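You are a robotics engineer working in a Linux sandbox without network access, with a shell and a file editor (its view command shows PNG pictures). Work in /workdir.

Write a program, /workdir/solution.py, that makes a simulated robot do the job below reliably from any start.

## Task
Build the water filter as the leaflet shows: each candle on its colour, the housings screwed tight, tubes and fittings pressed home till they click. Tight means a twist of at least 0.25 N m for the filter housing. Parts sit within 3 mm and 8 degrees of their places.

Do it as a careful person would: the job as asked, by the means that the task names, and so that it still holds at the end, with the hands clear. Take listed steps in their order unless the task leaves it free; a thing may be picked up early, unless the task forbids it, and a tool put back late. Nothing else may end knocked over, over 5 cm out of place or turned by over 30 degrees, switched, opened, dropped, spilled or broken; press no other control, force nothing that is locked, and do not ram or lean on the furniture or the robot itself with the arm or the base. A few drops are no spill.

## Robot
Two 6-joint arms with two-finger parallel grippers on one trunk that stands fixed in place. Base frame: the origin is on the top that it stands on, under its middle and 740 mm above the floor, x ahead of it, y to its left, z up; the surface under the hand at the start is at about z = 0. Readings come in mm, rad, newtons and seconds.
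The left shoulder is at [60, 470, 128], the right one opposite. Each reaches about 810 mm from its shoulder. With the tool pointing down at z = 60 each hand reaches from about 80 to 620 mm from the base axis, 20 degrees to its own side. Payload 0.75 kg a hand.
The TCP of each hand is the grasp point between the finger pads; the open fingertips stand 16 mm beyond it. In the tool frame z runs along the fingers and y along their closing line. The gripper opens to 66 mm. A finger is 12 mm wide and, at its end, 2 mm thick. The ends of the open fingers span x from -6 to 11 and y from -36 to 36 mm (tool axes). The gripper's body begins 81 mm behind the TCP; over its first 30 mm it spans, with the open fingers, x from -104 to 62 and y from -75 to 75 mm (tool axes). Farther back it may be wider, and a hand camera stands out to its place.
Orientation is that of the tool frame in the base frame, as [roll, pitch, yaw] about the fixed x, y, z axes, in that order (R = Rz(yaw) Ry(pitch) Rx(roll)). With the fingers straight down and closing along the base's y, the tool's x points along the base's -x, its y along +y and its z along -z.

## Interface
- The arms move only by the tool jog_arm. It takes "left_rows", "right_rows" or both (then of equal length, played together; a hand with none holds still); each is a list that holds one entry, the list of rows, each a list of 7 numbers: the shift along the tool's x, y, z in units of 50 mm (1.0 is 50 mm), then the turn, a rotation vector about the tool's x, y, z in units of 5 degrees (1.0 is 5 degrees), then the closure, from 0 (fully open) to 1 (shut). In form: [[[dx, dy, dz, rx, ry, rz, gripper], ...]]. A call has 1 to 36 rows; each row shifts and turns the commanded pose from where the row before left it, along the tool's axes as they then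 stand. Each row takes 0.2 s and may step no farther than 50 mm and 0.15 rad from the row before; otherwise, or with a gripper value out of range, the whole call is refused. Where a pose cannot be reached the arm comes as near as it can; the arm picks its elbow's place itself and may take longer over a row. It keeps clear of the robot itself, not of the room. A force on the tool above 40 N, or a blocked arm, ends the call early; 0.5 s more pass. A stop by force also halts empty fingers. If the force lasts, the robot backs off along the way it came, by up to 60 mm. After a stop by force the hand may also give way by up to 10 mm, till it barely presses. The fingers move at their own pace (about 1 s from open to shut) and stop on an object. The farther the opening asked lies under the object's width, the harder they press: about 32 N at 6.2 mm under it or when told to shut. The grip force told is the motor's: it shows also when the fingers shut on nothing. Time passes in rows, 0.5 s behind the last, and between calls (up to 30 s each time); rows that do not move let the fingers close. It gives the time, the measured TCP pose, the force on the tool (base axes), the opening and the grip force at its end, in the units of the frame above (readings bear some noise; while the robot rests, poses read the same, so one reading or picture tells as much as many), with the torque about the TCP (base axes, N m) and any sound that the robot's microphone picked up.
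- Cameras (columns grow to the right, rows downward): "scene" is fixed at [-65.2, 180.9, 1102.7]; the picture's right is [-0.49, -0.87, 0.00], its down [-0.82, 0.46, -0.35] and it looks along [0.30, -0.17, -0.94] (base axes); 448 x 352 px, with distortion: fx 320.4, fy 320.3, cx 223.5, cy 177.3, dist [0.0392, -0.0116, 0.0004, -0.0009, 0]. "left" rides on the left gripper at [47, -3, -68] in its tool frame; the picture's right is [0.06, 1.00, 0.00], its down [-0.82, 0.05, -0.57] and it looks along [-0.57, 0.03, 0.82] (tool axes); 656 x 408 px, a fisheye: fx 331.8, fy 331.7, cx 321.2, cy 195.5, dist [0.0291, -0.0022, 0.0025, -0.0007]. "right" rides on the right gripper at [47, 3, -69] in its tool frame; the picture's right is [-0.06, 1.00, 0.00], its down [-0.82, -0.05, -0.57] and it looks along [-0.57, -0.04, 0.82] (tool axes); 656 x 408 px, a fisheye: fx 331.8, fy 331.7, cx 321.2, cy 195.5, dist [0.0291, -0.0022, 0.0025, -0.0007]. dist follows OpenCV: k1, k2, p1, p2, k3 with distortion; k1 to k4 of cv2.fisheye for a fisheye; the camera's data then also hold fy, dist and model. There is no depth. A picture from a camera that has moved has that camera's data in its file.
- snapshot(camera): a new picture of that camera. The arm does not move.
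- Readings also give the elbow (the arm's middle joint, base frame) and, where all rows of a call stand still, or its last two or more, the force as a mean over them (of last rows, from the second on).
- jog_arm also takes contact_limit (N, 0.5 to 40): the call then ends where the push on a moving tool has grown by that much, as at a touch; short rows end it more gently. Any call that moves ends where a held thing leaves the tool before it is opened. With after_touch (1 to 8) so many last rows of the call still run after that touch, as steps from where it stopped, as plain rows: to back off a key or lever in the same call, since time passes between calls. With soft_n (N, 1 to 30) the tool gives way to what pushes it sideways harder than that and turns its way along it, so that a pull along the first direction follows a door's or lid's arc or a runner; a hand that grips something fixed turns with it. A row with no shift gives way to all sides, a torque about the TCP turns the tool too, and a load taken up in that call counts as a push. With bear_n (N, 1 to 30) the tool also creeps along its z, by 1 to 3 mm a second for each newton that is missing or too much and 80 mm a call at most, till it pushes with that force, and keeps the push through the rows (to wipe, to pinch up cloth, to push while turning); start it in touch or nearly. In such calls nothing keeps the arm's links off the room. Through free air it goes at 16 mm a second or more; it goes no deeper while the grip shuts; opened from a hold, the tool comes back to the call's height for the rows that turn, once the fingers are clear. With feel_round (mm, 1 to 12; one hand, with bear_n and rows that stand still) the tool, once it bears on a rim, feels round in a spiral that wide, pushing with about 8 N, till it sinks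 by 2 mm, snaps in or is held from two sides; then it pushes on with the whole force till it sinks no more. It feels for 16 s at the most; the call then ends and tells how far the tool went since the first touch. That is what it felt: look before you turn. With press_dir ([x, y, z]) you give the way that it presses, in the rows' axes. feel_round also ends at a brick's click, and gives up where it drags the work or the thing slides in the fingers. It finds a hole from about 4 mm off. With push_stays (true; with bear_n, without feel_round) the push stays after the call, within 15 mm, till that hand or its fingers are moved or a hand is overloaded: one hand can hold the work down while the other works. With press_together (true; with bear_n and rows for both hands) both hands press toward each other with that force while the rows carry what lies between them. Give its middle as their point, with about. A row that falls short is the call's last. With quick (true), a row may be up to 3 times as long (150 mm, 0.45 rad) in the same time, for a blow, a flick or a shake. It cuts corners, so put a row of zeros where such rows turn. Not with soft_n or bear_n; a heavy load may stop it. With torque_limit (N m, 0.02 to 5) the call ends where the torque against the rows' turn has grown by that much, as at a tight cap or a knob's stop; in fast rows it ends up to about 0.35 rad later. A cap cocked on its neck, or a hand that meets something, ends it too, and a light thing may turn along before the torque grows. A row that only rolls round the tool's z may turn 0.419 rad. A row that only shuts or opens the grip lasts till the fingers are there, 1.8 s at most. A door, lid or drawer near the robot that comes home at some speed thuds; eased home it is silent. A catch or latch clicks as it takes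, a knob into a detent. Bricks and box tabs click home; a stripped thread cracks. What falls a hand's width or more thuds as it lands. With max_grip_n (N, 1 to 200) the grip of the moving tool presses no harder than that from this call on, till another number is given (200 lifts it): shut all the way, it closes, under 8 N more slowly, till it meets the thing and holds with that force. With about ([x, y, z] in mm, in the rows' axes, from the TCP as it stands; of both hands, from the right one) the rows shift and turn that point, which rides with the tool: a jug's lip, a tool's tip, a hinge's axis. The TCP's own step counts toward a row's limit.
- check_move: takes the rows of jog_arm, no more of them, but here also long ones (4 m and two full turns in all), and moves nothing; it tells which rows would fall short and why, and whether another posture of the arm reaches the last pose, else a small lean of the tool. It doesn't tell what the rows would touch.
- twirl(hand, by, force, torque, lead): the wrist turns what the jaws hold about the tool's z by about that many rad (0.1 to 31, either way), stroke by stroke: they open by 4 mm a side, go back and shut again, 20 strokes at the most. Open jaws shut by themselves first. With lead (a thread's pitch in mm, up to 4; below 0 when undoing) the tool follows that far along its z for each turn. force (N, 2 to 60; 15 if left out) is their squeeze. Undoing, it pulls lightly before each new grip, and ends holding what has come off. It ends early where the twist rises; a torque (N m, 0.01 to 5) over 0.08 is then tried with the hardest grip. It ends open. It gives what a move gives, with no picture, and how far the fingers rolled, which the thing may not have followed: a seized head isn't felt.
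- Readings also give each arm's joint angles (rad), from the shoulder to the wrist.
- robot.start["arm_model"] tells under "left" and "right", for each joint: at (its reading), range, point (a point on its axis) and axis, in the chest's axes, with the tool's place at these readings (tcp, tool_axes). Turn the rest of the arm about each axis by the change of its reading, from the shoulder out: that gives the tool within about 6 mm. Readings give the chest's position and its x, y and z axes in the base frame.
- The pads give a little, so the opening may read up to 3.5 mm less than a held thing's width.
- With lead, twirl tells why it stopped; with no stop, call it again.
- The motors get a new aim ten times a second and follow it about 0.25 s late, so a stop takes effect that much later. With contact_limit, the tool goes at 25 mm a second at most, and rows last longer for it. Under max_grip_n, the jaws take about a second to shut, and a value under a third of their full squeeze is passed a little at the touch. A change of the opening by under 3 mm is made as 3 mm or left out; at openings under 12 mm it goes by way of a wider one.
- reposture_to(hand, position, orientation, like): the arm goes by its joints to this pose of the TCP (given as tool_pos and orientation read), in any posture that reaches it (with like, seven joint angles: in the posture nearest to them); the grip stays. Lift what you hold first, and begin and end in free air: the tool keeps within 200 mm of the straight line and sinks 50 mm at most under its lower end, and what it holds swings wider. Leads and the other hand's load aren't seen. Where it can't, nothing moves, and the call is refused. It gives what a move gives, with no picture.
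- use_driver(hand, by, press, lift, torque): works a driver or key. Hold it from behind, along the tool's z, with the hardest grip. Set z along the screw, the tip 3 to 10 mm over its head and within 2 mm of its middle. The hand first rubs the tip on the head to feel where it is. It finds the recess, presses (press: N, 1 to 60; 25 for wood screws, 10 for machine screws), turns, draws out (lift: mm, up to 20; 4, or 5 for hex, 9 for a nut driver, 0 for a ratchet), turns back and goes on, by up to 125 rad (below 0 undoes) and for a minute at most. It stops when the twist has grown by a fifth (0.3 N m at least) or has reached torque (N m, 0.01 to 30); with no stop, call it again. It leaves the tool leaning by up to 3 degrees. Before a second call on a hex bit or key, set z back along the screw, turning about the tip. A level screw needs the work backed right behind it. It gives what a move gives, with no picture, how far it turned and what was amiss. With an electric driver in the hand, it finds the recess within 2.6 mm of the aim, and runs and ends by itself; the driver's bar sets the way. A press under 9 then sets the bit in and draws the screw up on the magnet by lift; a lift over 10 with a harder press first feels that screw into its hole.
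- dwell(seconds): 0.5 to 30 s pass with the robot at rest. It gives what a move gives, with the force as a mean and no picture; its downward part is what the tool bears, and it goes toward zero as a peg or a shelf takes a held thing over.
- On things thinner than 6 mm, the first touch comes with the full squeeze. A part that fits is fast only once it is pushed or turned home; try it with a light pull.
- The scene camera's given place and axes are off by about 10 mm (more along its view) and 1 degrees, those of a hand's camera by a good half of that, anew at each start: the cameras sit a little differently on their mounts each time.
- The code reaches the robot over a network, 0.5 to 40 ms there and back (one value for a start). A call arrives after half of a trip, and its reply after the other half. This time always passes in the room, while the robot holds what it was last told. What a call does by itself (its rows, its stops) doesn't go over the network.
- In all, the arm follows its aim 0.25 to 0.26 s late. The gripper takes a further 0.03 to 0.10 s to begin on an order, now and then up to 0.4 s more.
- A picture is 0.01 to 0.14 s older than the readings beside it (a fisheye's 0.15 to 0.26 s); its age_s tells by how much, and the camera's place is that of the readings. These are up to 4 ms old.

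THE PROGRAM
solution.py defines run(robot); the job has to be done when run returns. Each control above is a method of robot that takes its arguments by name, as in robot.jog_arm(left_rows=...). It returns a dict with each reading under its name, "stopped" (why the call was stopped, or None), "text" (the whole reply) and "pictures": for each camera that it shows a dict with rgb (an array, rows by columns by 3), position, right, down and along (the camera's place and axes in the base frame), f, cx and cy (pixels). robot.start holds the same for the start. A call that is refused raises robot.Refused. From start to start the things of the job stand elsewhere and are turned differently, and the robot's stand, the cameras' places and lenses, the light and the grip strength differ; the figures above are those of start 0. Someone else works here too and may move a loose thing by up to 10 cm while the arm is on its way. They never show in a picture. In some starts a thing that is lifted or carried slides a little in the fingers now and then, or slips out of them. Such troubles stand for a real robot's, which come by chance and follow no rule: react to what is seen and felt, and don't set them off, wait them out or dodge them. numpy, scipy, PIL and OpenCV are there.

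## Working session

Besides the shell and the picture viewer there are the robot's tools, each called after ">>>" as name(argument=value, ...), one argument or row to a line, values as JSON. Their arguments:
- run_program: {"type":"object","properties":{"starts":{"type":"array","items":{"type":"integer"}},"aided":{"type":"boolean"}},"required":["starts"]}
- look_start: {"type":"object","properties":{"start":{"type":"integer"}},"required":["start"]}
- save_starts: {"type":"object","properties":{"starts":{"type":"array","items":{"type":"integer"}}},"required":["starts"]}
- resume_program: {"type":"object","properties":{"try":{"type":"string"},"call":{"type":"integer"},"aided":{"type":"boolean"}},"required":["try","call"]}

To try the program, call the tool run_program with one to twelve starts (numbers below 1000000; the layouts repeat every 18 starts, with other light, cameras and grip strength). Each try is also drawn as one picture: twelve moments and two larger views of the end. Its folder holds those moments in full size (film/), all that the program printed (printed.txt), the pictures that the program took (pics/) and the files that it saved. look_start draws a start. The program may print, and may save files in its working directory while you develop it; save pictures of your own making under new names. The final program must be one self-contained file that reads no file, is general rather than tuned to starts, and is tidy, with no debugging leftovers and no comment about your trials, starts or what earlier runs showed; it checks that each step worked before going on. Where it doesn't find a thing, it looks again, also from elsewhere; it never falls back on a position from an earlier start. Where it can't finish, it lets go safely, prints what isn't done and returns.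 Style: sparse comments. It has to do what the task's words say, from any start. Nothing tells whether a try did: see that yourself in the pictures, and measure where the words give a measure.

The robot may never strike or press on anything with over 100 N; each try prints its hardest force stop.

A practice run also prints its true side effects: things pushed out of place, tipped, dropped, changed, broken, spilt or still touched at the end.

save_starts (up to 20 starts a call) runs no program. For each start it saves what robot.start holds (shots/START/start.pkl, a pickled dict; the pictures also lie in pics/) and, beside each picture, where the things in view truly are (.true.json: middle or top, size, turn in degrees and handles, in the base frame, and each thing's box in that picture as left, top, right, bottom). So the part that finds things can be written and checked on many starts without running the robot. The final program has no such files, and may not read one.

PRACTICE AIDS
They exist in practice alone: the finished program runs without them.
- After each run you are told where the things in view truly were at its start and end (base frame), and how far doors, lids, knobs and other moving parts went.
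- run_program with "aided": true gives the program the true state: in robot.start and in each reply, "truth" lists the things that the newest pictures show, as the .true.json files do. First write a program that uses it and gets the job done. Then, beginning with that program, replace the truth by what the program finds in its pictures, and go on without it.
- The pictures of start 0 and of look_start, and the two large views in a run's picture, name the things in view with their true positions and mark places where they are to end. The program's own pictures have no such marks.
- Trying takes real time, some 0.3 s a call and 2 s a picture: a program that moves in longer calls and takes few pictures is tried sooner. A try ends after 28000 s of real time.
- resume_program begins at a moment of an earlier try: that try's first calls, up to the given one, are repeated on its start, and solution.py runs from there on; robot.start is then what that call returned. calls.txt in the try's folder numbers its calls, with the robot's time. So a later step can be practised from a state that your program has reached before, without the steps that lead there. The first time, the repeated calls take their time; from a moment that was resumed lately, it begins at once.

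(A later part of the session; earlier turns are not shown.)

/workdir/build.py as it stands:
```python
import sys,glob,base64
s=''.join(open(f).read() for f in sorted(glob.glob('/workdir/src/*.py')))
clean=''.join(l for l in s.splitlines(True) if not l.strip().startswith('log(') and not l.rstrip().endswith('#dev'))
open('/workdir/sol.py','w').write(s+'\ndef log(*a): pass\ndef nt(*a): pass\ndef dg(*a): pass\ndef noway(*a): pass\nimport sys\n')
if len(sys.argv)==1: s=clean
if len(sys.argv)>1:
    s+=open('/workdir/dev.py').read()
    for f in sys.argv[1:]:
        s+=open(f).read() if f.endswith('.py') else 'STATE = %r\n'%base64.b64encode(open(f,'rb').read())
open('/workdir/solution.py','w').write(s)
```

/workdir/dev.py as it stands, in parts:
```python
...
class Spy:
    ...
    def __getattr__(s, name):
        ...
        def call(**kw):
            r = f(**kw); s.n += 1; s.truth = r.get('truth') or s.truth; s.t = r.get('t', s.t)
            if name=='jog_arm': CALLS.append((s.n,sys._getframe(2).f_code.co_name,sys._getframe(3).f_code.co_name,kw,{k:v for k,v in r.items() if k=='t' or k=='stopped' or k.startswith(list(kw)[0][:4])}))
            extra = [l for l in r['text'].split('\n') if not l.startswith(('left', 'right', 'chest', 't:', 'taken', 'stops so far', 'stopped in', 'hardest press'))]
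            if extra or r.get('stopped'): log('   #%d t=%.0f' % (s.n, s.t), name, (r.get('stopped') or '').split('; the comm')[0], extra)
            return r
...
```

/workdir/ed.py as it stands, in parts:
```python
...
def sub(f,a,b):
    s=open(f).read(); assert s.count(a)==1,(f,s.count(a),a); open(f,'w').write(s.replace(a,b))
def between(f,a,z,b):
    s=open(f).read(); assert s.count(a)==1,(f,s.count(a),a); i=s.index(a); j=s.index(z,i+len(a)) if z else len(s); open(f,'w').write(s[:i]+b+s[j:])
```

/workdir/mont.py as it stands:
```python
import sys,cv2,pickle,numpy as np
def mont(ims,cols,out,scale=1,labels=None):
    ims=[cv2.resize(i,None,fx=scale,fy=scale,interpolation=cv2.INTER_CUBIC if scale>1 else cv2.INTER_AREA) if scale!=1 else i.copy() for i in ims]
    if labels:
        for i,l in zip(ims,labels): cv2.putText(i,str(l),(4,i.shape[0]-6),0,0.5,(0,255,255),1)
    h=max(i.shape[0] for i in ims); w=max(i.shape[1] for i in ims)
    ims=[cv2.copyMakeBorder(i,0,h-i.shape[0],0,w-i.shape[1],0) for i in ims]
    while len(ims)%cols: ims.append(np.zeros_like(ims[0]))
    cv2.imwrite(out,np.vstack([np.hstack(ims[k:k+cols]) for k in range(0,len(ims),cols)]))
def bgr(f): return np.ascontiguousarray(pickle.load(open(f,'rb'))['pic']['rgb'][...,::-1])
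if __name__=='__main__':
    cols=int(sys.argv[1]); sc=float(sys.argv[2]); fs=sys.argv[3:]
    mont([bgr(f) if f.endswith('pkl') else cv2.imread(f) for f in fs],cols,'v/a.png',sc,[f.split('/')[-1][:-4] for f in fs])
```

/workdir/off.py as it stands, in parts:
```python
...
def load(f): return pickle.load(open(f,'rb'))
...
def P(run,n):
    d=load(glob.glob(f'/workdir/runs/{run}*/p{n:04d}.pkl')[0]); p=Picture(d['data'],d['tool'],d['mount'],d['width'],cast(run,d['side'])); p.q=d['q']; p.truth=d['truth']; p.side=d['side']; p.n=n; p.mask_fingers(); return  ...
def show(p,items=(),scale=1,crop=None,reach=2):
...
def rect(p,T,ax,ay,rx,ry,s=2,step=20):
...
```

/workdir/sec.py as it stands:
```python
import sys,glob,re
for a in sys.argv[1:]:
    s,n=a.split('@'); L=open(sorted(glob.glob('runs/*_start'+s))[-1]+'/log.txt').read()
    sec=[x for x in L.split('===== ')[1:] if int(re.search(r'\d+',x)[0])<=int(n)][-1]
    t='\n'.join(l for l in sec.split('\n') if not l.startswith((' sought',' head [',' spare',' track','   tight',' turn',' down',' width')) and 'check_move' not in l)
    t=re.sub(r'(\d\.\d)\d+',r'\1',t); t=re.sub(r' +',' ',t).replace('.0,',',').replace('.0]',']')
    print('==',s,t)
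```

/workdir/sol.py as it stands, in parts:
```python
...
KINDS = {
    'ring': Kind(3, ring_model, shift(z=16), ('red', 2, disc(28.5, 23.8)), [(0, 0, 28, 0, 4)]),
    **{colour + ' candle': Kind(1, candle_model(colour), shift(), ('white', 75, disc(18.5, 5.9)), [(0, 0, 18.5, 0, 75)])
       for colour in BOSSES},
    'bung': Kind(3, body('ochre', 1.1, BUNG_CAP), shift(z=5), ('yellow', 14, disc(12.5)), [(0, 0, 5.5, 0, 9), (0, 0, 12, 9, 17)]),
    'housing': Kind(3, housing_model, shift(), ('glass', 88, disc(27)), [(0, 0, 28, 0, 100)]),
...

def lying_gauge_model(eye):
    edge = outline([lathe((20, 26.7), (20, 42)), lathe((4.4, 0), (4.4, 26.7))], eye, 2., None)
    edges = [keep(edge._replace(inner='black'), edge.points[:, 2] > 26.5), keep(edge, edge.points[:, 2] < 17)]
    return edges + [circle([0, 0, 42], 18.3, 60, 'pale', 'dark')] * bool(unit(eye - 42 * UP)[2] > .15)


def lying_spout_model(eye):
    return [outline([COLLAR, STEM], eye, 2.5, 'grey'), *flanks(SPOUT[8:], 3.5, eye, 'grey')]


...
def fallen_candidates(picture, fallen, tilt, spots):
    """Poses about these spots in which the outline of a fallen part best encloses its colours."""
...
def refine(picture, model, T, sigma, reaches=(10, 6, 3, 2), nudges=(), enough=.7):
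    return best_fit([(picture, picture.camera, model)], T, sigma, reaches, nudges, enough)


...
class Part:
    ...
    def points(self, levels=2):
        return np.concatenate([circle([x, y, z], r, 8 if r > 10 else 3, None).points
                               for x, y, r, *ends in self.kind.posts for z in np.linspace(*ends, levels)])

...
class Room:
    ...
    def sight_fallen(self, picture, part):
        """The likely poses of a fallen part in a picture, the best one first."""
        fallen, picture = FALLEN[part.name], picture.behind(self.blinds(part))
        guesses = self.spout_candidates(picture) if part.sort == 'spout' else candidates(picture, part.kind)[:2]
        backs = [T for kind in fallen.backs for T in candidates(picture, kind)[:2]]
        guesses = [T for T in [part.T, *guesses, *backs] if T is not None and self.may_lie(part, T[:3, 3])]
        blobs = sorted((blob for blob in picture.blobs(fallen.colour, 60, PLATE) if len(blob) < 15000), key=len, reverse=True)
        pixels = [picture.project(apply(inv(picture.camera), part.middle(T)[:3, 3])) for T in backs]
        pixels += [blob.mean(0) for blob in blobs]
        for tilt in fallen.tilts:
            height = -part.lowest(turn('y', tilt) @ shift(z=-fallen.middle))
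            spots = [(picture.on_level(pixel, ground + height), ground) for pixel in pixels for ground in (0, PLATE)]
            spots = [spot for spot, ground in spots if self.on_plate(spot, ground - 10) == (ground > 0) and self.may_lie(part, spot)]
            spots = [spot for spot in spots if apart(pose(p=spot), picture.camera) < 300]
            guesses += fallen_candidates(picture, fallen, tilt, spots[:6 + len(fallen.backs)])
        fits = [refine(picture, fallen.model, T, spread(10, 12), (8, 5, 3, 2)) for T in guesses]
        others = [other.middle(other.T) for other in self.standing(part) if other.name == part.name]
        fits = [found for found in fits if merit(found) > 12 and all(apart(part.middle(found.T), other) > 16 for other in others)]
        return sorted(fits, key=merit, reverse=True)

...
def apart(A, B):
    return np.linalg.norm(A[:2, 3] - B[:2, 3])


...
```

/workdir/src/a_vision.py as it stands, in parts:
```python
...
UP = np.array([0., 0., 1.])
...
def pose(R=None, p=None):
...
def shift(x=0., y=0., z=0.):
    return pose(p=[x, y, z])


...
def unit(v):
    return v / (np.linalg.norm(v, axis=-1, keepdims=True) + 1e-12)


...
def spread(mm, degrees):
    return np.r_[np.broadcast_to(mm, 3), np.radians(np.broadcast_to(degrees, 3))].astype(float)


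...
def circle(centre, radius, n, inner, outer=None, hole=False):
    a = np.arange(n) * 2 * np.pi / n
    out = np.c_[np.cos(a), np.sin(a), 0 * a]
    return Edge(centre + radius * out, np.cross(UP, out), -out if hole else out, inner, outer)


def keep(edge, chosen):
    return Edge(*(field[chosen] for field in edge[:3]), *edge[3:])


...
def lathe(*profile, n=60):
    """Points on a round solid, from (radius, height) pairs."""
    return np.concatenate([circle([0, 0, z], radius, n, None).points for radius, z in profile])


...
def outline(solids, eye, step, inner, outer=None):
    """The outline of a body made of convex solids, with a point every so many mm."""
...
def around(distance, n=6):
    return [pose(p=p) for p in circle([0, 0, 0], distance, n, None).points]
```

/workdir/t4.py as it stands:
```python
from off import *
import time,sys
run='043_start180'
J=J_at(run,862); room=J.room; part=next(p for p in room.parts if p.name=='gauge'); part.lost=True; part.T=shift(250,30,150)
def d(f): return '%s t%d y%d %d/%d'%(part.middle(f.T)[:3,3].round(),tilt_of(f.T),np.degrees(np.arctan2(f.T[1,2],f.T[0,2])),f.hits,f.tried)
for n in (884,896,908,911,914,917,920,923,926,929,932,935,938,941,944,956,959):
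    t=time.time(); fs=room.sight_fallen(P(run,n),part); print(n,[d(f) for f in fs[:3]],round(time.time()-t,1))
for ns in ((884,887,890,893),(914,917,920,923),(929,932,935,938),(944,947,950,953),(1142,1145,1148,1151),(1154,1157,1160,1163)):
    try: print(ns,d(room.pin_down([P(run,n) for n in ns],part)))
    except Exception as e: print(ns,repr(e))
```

```bash
cd /workdir && python3 - <<'E'
from ed import *
between(B,"def lying_gauge_model(eye):","def lying_spout_model","""def lying_gauge_model(eye):
    \"\"\"The glossy case may mirror the wood, so its outline counts once as any edge and once more where it is black.\"\"\"
    edge = outline([lathe((20, 26.7), (20, 42)), lathe((4.4, 0), (4.4, 26.7))], eye, 2.5, None)
    edges = [keep(edge, np.abs(edge.points[:, 2] - 23) > 3.5), keep(edge._replace(inner='black'), edge.points[:, 2] > 26.5)]
    return edges + [circle([0, 0, 42], 18.3, 70, 'pale', 'dark')] * bool(unit(eye - 42 * UP)[2] > .15)


""")
sub(R,"""            spots = [spot for spot in spots if apart(pose(p=spot), picture.camera) < 300]
            guesses += fallen_candidates(picture, fallen, tilt, spots[:6 + len(fallen.backs)])
""","""            spots = [spot for spot in spots if apart(pose(p=spot), picture.camera) < 300]
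            guesses += fallen_candidates(picture, fallen, tilt, spots[:6 + len(backs)])
""")
E
python3 build.py exp.py; sed -i 's/(1154,1157,1160,1163))/(1154,1157,1160,1163),(998,1001,1004,1007),(1091,1094,1097,1100),(1178,1181,1184,1187),(1061,1064,1067,1070))/' t4.py; python3 t4.py; cat src/c_arm.py | sed -n 95,260p
```

```text
884 ['[340.  40.  15.] t86 y-14 75/105'] 18.2
896 [] 15.5
908 ['[339.  28.  32.] t91 y-11 101/174', '[336.  44.  14.] t90 y-12 94/176'] 11.7
911 ['[345.  43.   5.] t92 y-10 107/128', '[345.  43.   5.] t91 y-10 106/126', '[337.  36.  18.] t51 y-44 84/178'] 13.9
914 [] 14.0
917 ['[338.  40.  16.] t89 y-11 74/101', '[338.  40.  15.] t89 y-11 72/101', '[348.  36.  17.] t91 y168 53/103'] 9.5
920 [] 7.9
923 [] 6.1
926 ['[347.  44.   3.] t92 y-11 104/127', '[347.  44.   3.] t92 y-11 103/127', '[336.  36.  18.] t48 y-51 84/176'] 10.0
929 [] 9.4
932 ['[342.  41.  11.] t89 y-11 88/105', '[342.  42.   9.] t89 y-11 87/105', '[343.  42.   9.] t89 y-11 83/105'] 5.5
935 [] 9.3
938 ['[336.  41.  15.] t90 y-10 104/176'] 10.4
941 [] 14.9
944 [] 12.0
956 ['[335.  43.  15.] t93 y-9 68/101', '[346.  38.  18.] t86 y171 61/98', '[346.  37.  19.] t86 y171 60/98'] 16.0
959 ['[338.  39.  19.] t86 y-13 75/99', '[339.  41.  16.] t85 y-13 74/99'] 15.1
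(884, 887, 890, 893) [336.  37.  19.] t89 y-14 234/416
(914, 917, 920, 923) [336.  39.  19.] t89 y-10 281/481
(929, 932, 935, 938) [336.  38.  19.] t90 y-11 206/409
(944, 947, 950, 953) [337.  38.  19.] t89 y-9 271/451
(1142, 1145, 1148, 1151) [336.  38.  18.] t90 y-11 238/413
(1154, 1157, 1160, 1163) [336.  38.  19.] t90 y-10 263/471
(998, 1001, 1004, 1007) [336.  35.  20.] t89 y-16 95/167
(1091, 1094, 1097, 1100) [ 413. -454.   20.] t89 y91 105/482
(1178, 1181, 1184, 1187) [336.  39.  19.] t90 y-10 273/417
(1061, 1064, 1067, 1070) [337.  37.  18.] t87 y-14 231/360

    @property
    def tool(self):
        return self.true_pose(self.q)

    def jog(self, rows, **options):
        for k in range(0, len(rows), 36):
            self.read(self.robot.jog_arm(**{self.side + '_rows': [rows[k:k + 36]]}, **options))
            if self.reply['stopped']:
                self.stops += not options
                break
        return self.reply

    def still(self, n):
        return [[0., 0., 0., 0., 0., 0., self.closure]] * n

    def rows(self, A, B, stride):
        way, spin = B[:3, 3] - A[:3, 3], rotvec(A[:3, :3].T @ B[:3, :3])
        n = max(1, int(np.ceil(max(np.linalg.norm(way) / stride, np.linalg.norm(spin) / .14))))
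        return [[*map(float, (A[:3, :3] @ rot(spin * k / n)).T @ way / n / 50), *map(float, np.degrees(spin) / n / 5), self.closure]
                for k in range(n)]

    def drive(self, goals, stride, wait=0, **options):
        """Runs through joint goals in straight lines, taking up the play that friction leaves in each joint."""
        before, aim = self.q, self.chain(self.q + self.slack)[0]
        q, slack, rows = self.q, self.slack, []
        for goal in goals:
            (A, _), (B, J) = self.chain(q), self.chain(goal)
            ending = np.linalg.lstsq(J, np.r_[B[:3, 3] - A[:3, 3], rotvec(B[:3, :3] @ A[:3, :3].T)], rcond=None)[0]
            moves = np.abs(ending) > 4e-4
            slack = np.where(moves, np.sign(ending) * np.maximum(PLAY, np.sign(ending) * slack), slack)
            target = self.chain(goal + slack)[0]
            rows += self.rows(aim, target, stride)
            q, aim = goal, target
        self.jog(rows + self.still(wait), **options)
        ran = np.abs(self.q - before) > .002
        left = np.clip(q + slack - self.q, -1.6 * PLAY, 1.6 * PLAY)
        self.slack = np.where(ran & moves, np.sign(ending) * PLAY, left)
        if self.reply['stopped']:
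            self.slack = np.zeros(6)
        return self.reply['stopped']

    def move(self, *path, stride=40., wait=0, **options):
        goals = [self.joints_for(T) for T in path]
        if any(goal is None for goal in goals):
            raise Trouble('a pose is out of reach')
        return self.drive(goals, stride, wait, **options)

    def reach(self, *path, **options):
        if self.move(*path, **options):
            raise Trouble('the %s arm was stopped' % self.side)

    def unbend(self, T):
        """Takes a nearly straight arm to T by its joints; on a straight path its elbow could fold the wrong way."""
        if self.q[2] < .6:
            angles = Rotation.from_matrix(T[:3, :3]).as_euler('xyz')
            with suppress(self.robot.Refused):
                self.read(self.robot.reposture_to(hand=self.side, position=T[:3, 3].tolist(), orientation=angles.tolist(),
                                                  like=np.insert(self.joints_for(T), 2, 0).tolist()))

    def back_off(self, distance):
        """Draws back along the fingers, as far as the arm can."""
        way = (self.tool @ shift(z=-share * distance) for share in (1, .8, .6, .4, .2))
        self.move(next((T for T in way if self.joints_for(T) is not None), self.tool), stride=10)

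    def push(self, rows, **options):
        self.jog(self.still(rows), **options)
        self.slack = np.zeros(6)

    def bear(self, force, point):
        """Winds the soft joints up so that a point of the tool pushes with this force alone."""
        T, J = self.chain(self.q)
        wanted = np.r_[force + self.force, np.cross(T[:3, :3] @ point, force) + 1000 * self.torque]
        self.jog(self.rows(T, self.chain(self.q + J.T @ wanted / STIFFNESS)[0], 3.))
        self.slack = np.zeros(6)

    def may_go(self, T):
        """Whether the robot lets the hand come down to T, which it may refuse beside its own plinth."""
        inward = (self.points[1] - T[:3, 3]) * [1, 1, 0]
        if np.linalg.norm(inward) > 230:
            return True
        T = pose(p=3 * unit(inward) - 2 * UP) @ T
        goals = [self.joints_for(goal) for goal in (shift(z=200 - T[2, 3]) @ T, T @ shift(z=-50), T)]
        if any(q is None for q in goals):
            return False
        poses = [self.chain(q)[0] for q in (*np.linspace(self.q, goals[0], 4), *goals[1:])]
        rows = [[*map(float, to_vec(inv(a) @ b) / spread(50, 5)), .4] for a, b in zip(poses, poses[1:])]
        return 'fall short' not in self.robot.check_move(**{self.side + '_rows': [rows]})['text']

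    def settle(self, T, tip=(0, 0, 15), within=.5, height=1., tries=8):
        """Brings a point of the tool to where pose T puts it; small errors are left to the finer wrist joints."""
        tip = np.asarray(tip, float)
        for k in range(tries):
            now = self.tool
            miss = np.r_[apply(T, tip) - apply(now, tip), rotvec(T[:3, :3] @ now[:3, :3].T)]
            if np.hypot(*miss[:2]) < within and abs(miss[2]) < height and np.linalg.norm(miss[3:]) < .02:
                return True
            J = self.chain(self.q + self.offsets)[1]
            J[:3] += np.cross(J[3:].T, now[:3, :3] @ tip).T
            weight = np.array([1, 1, .6 * within / height, 30, 30, 30])
            J, miss = J * weight[:, None], miss * weight
            best = None
            for used in ([3, 4], [3, 4, 5], [0, 3, 4, 5], [1, 3, 4, 5], [2, 3, 4, 5], [1, 2, 3, 4, 5], [0, 1, 2, 3, 4, 5]):
                step = np.zeros(6)
                step[used] = np.linalg.lstsq(J[:, used], miss, rcond=None)[0]
                cost = np.sum((J @ step - miss) ** 2) + np.sum((J[:, used] * .0008) ** 2)
                if best is None or cost < best[0]:
                    best = cost, step
            if self.drive([self.q + min(.7 if k > 1 else 1, .12 / np.abs(best[1]).max()) * best[1]], 10.) or self.force[2] > 22:
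                return False
        return False

    def grip(self, width, **options):
        self.closure = float(np.clip(1 - width / OPEN, 0, 1))
        self.jog(self.still(2), **options)
        return self.width

    def look(self, masked=True):
        self.jog(self.still(1))
        reply = self.robot.snapshot(camera=self.side)
        self.listen(reply)
        picture = Picture(reply['pictures'][self.side], self.tool, self.mount, self.width, self.cast)
        picture.q = self.q
        if masked:
            picture.mask_fingers()
        return picture
```

```bash
cd /workdir && grep -h "left the tool" runs/043_*/log.txt; python3 sec.py 185@237 182@476 | cut -c1-170; sed -n 1,60p src/c_arm.py | grep -n "def listen" -A14
```

```text
   #876 t=1096 jog_arm stopped in row 6 (left hand): the held thing left the tool []
   #145 t=169 jog_arm stopped in row 14 (right hand): the held thing left the tool []
   #84 t=104 jog_arm stopped in row 1 (right hand): the held thing left the tool []
   #250 t=324 jog_arm stopped in row 6 (right hand): the held thing left the tool ['head pan, tilt: [-0.326, 0.778]', 'heard: thud']
== 185 green candle 237 306.8
 #238 t=309 jog_arm ['head pan, tilt: [-0.3, 0.7]']
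 #239 t=310 jog_arm ['head pan, tilt: [-0.3, 0.7]']
 plan right 5 lean 20 from [ 0.2 0.2 -0.9] to [ 0.3 0.1 -0.9] 36.5
 #241 t=314 jog_arm ['head pan, tilt: [-0.3, 0.7]']
 #242 t=315 jog_arm ['head pan, tilt: [-0.3, 0.7]']
 #244 t=316 jog_arm ['head pan, tilt: [-0.3, 0.7]']
 #245 t=317 jog_arm ['head pan, tilt: [-0.3, 0.7]']
 #247 t=318 jog_arm ['head pan, tilt: [-0.3, 0.7]']
 at [-0.3 0.4 0.2 0.3 -0.2 -0.1] [-10.9 -11.6 -2.3]
 #248 t=320 jog_arm ['head pan, tilt: [-0.3, 0.7]']
 #249 t=321 jog_arm ['head pan, tilt: [-0.3, 0.7]']
 #250 t=324 jog_arm stopped in row 6 (right hand): the held thing left the tool ['head pan, tilt: [-0.3, 0.7]', 'heard: thud']
 TROUBLE 250 the right arm was stopped on its way
 #251 t=325 jog_arm ['head pan, tilt: [-0.3, 0.7]']
 #252 t=326 jog_arm ['head pan, tilt: [-0.3, 0.7]']
 #253 t=328 jog_arm ['head pan, tilt: [-0.3, 0.7]']
 #254 t=328 jog_arm ['head pan, tilt: [-0.3, 0.7]']
 #256 t=334 jog_arm ['head pan, tilt: [-0.3, 0.7]']
 #257 t=334 jog_arm ['head pan, tilt: [-0.3, 0.7]']
 #259 t=337 jog_arm ['head pan, tilt: [-0.3, 0.7]']
 #260 t=338 jog_arm ['head pan, tilt: [-0.3, 0.7]']
 #262 t=343 jog_arm ['head pan, tilt: [-0.3, 0.7]']
 #263 t=344 jog_arm ['head pan, tilt: [-0.3, 0.7]']
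 lies 264 [370.9 48.3 18.3] 90.0 -0.1 500 542 TRUE [395, 23] z[-7, 45] tilt 90 yaw -133.0
 plan right 23 lean 35 from [-0.5 0.5 -0.5] to [-0.1 0.5 -0.8] 36.5
 tight way -12 264
 TROUBLE 264 there is no clear way for the right arm
 #265 t=358 jog_arm ['head pan, tilt: [-0.3, 0.7]']
 #266 t=360 jog_arm ['head pan, tilt: [-0.3, 0.7]']
 #267 t=361 jog_arm ['head pan, tilt: [-0.3, 0.7]']
 #268 t=364 jog_arm ['head pan, tilt: [-0.3, 0.7]']
 #269 t=364 jog_arm ['head pan, tilt: [-0.3, 0.7]']
 #271 t=373 jog_arm ['head pan, tilt: [-0.3, 0.7]']
 #272 t=374 jog_arm ['head pan, tilt: [-0.3, 0.7]']
 #274 t=376 jog_arm ['head pan, tilt: [-0.3, 0.7]']
 #275 t=377 jog_arm ['head pan, tilt: [-0.3, 0.7]']
 #277 t=383 jog_arm ['head pan, tilt: [-0.3, 0.7]']
 #278 t=383 jog_arm ['head pan, tilt: [-0.3, 0.7]']
 lies 279 [425.2 -3.5 18.4] 89.9 -0.0 533 557 TRUE [395, 23] z[-7, 45] tilt 90 yaw -133.0
 relay? 160.5 46.3
 plan right 46 lean 130 from [-0.3 0.6 -0.7] to [ 0.3 -0.6 -0.6] 36.5
 #280 t=414 jog_arm ['head pan, tilt: [-0.3, 0.7]']
 #281 t=414 jog_arm ['head pan, tilt: [-0.3, 0.7]']
 #283 t=416 jog_arm ['head pan, tilt: [-0.3, 0.7]']
 #284 t=416 jog_arm ['head pan, tilt: [-0.3, 0.7]']
 #286 t=418 jog_arm ['head pan, tilt: [-0.3, 0.7]']
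 #287 t=418 jog_arm ['head pan, tilt: [-0.3, 0.7]']
 #288 t=419 jog_arm ['head pan, tilt: [-0.3, 0.7]']
 #289 t=420 jog_arm ['head pan, tilt: [-0.3, 0.7]']
 #290 t=421 jog_arm ['head pan, tilt: [-0.3, 0.7]']
 #291 t=421 jog_arm ['head pan, tilt: [-0.3, 0.7]']
 at [ 0.5 -2.5 1.1 0.5 -0.3 0.1] [4.9 3. 4.9]
 #292 t=423 jog_arm ['head pan, tilt: [-0.3, 0.7]']
 #293 t=424 jog_arm ['head pan, tilt: [-0.3, 0.7]']
 lay 293 [ 180. -228. 75.] 180.0
 #294 t=434 jog_arm ['head pan, tilt: [-0.3, 0.7]']
 #295 t=435 jog_arm ['head pan, tilt: [-0.3, 0.7]']
 hand 296 [ 0.0 0.2 -3.3 0.2 0.9 -0.9] 76 82
 #297 t=438 jog_arm ['head pan, tilt: [-0.3, 0.7]']
 #298 t=440 jog_arm ['head pan, tilt: [-0.3, 0.7]']
 #299 t=441 jog_arm ['head pan, tilt: [-0.3, 0.7]']
 #300 t=442 jog_arm ['head pan, tilt: [-0.3, 0.7]']
 #301 t=444 jog_arm ['head pan, tilt: [-0.3, 0.7]']
 #302 t=450 jog_arm ['head pan, tilt: [-0.3, 0.7]']
 #303 t=451 jog_arm ['head pan, tilt: [-0.3, 0.7]']
 #305 t=460 jog_arm ['head pan, tilt: [-0.3, 0.7]']
 #306 t=461 jog_arm ['head pan, tilt: [-0.3, 0.7]']
 #308 t=464 jog_arm ['head pan, tilt: [-0.3, 0.7]']
 #309 t=465 jog_arm ['head pan, tilt: [-0.3, 0.7]']
 #311 t=471 jog_arm ['head pan, tilt: [-0.3, 0.7]']
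 #312 t=472 jog_arm ['head pan, tilt: [-0.3, 0.7]']
 lies 313 [ 181.6 -229.7 -0.4] 0.0 -0.4 463 555 TRUE [179, -230] z[0, 75] tilt 180 yaw 148.0
 plan right 1 lean 0 from [ 0. 0. -1.] to [ 0. 0. -1.] 36.5
 #314 t=492 jog_arm ['head pan, tilt: [-0.3, 0.7]']
 #315 t=492 jog_arm ['head pan, tilt: [-0.3, 0.7]']
 #317 t=494 jog_arm ['head pan, tilt: [-0.3, 0.7]']
 #318 t=495 jog_arm ['head pan, tilt: [-0.3, 0.7]']
 #320 t=496 jog_arm ['head pan, tilt: [-0.3, 0.7]']
 #321 t=496 jog_arm ['head pan, tilt: [-0.3, 0.7]']
 #322 t=497 jog_arm ['head pan, tilt: [-0.3, 0.7]']
 at [ 0.7 0.0 -0.5 0.1 0.0 0.2] [ 3.2 7. -1.3]
 #323 t=498 jog_arm ['head pan, tilt: [-0.3, 0.7]']
 #324 t=500 jog_arm ['head pan, tilt: [-0.3, 0.7]']
 #325 t=502 jog_arm ['head pan, tilt: [-0.3, 0.7]']
 #326 t=503 jog_arm ['head pan, tilt: [-0.3, 0.7]']
 #327 t=504 jog_arm ['head pan, tilt: [-0.3, 0.7]']
 hand 328 [-0.0 -0.0 -0.0 -0.2 0.0 -0. ] 81 104
 #329 t=505 jog_arm ['head pan, tilt: [-0.3, 0.7]']
 #330 t=506 jog_arm ['head pan, tilt: [-0.3, 0.7]']
 #331 t=506 jog_arm ['head pan, tilt: [-0.3, 0.7]']
 #332 t=507 jog_arm ['head pan, tilt: [-0.3, 0.7]']
 over 332 [ 0.1 -0.0 13.6 -0.3 0.0 0.3] TRUE [336, -240] z[57, 132] tilt 179 yaw 120.0
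 #333 t=509 jog_arm ['head pan, tilt: [-0.3, 0.7]']
 in [-0.4 0.4 7.9 0.1 0.1 0.1] [1.3 0.4 3. ]
 #334 t=510 jog_arm ['head pan, tilt: [-0.3, 0.7]']
 in [-0.6 -0.1 3.8 -0.0 0.0 0] [0.8 1.2 3.2]
 #335 t=510 jog_arm ['head pan, tilt: [-0.3, 0.7]']
 hand 336 [ 0.0 -0.0 -0.0 0.0 0.2 -0. ] 82 104
 seen [-0.3 -0.1 3.6 -0.1 -0.1 0] TRUE [336, -240] z[47, 122] tilt 180 yaw 120.0
 #337 t=511 jog_arm ['head pan, tilt: [-0.3, 0.7]']
 press 12 [ 0.3 -0.3 0.5 -0.1 -0.6 0] [-1.7 -1.3 4.4] TRUE [336, -240] z[44, 119] tilt 179 yaw 120.0
 #338 t=512 jog_arm ['head pan, tilt: [-0.3, 0.7]']
 press 16 [ 0.8 -0.6 0.2 -0.2 -0.6 0] [ 2.1 1.4 15.5] TRUE [336, -240] z[44, 119] tilt 180 yaw 120.0
 #339 t=513 jog_arm ['head pan, tilt: [-0.3, 0.7]']
 press 20 [ 0.8 -0.7 0.2 -0.2 -0.6 0] [ 1. -0.2 21.6] TRUE [336, -240] z[44, 119] tilt 180 yaw 120.0
 #340 t=514 jog_arm ['head pan, tilt: [-0.3, 0.7]']
 press 24 [ 0.7 -0.7 0.1 -0.1 -0.6 0] [ 1.5 1. 24.5] TRUE [336, -240] z[44, 119] tilt 180 yaw 120.0
 #341 t=516 jog_arm ['head pan, tilt: [-0.3, 0.7]']
 #342 t=518 jog_arm ['head pan, tilt: [-0.3, 0.7]']
 #343 t=519 jog_arm ['head pan, tilt: [-0.3, 0.7]']
 #344 t=521 jog_arm ['head pan, tilt: [-0.3, 0.7]']
 #345 t=521 jog_arm ['head pan, tilt: [-0.3, 0.7]']
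 AFTER candle 346 [-0.7 0.1 0.3 0.3 0.9 -0. ] 70 89 TRUE [336, -240] z[44, 119] tilt 180 yaw 120.0 
 #347 t=522 jog_arm ['head pan, tilt: [-0.3, 0.7]']
STATE 347

== 182 housing 476 613.6
 plan right 0 lean 0 from [-0. 0. -1.] to [ 0. 0. -1.] 53
 TROUBLE 482 the housing is not where it was
 plan right 0 lean 0 from [-0. -0. -1.] to [ 0. 0. -1.] 53
 at [-1.0 0.5 0.2 -0.5 0.3 0] [ 7.6 4.9 -0.4]
 hand 503 [-0.3 -0.2 0.6 0. -0.0 0] 66 80
 hand 509 [ 0.3 0.2 -0.3 -0.0 -0.2 -0] 63 80
 over 513 [ 0.1 -0.3 13.1 0.0 0.2 0] [ 3.2 3. -0.7]
 in [ 0.1 0.1 8.7 0.1 -0.0 0] [ 0.3 -1.1 7. ]
 #558 t=749 jog_arm stopped in row 28 (right hand): the torque grew by the amount asked []
 AFTER housing 566 [-0.7 0.4 -0.8 0.4 1.0 0.5 ] 78 101 TRUE [287, -165] z[34, 134] tilt 0 yaw -57.0 
STATE 567
```

```bash
cd /workdir; sed -i "s/'hardest press'))\]/'hardest press', 'head pan'))]/" dev.py; cat > t6.py <<'E'
from off import *
run='043_start185'
ims=[show(P(run,n),[],3,([397,22,18],65)) for n in (258,261,264,273,276,279)]+[show(P(run,n),[],3,([181,-229,60],65)) for n in (316,319)]
mont(ims,4,'v/a.png')
E
python3 t6.py
```

```text
68:RESTART at 20:32: logs of runs 028-040, src backups and most helper scripts lost (kept: src, build.py, dev.py, exp.py, ed.py, off.py, smoke.py; rewritten: ds.py sec.py sh.py). 040 result: 10/12; 153 candle+bung ended on table, 160 bung not recovered, causes
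```

View /workdir/v/a.png

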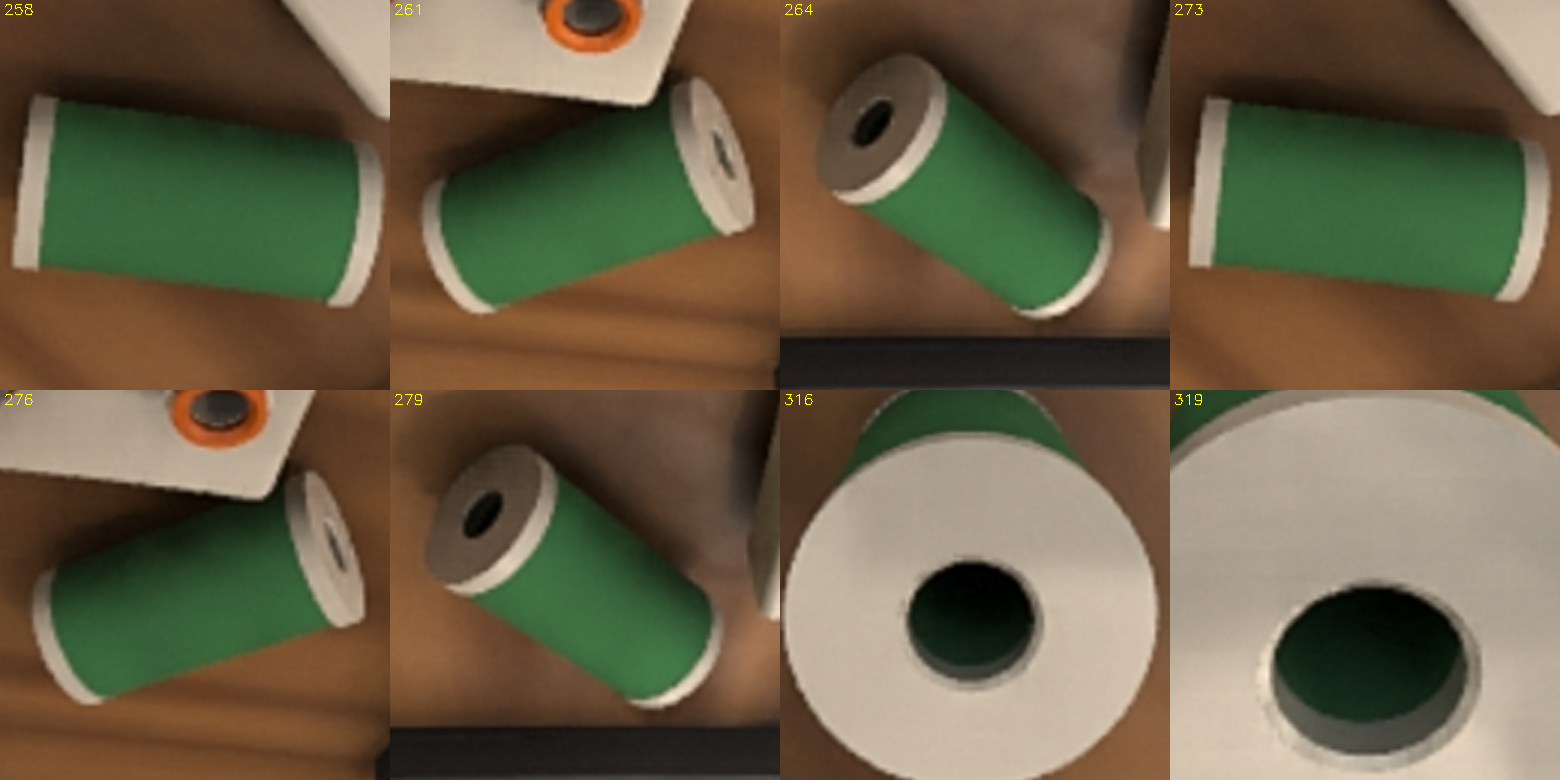

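```bash
cd /workdir && ls runs/043_start185/p02[0-5]* | tr '\n' ' '; cat > t6.py <<'E'
from off import *
run='043_start185'
ims=[]
for n,xy in ((243,(437,-1)),(246,(437,-1)),(316,(181,-229)),(319,(181,-229))):
    p=P(run,n); kind=KINDS['green candle']
    f=refine(p,kind.model,shift(*xy),spread((8,8,1),(.3,.3,.01)),(20,10,6,3,2),around(8),.7); print(f.hits,f.tried)
    ims.append(rect(p,f.T@shift(z=75),[1,0,0],[0,1,0],(-21,21),(-21,21),9,5))
mont(ims,4,'v/a.png')
E
python3 t6.py; python3 - <<'E'
import pickle
d=pickle.load(open('/workdir/runs/043_start185/p0346.pkl','rb'))
for t in d['truth']:
    if 'candle' in t['name'] and 'bung' not in t['name']: print(t)
E
```

```text
runs/043_start185/p0200.pkl runs/043_start185/p0203.pkl runs/043_start185/p0214.pkl runs/043_start185/p0226.pkl runs/043_start185/p0236.pkl runs/043_start185/p0240.pkl runs/043_start185/p0243.pkl runs/043_start185/p0246.pkl runs/043_start185/p0255.pkl runs/043_start185/p0258.pkl 111 119
99 120
88 102
118 127
{'name': 'sediment candle', 'centre': [319.0, -61.0, 82.0], 'size': [37.0, 37.0, 75.0], 'yaw': -72.0, 'tilt': 0, 'foot_top_z': [44.0, 119.0]}
{'name': 'carbon candle', 'centre': [327.0, -150.0, 82.0], 'size': [37.0, 37.0, 75.0], 'yaw': -81.0, 'tilt': 0, 'foot_top_z': [44.0, 119.0]}
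{'name': 'mineral candle', 'centre': [336.0, -240.0, 82.0], 'size': [37.0, 37.0, 75.0], 'yaw': 120.0, 'tilt': 180, 'foot_top_z': [44.0, 119.0]}
```

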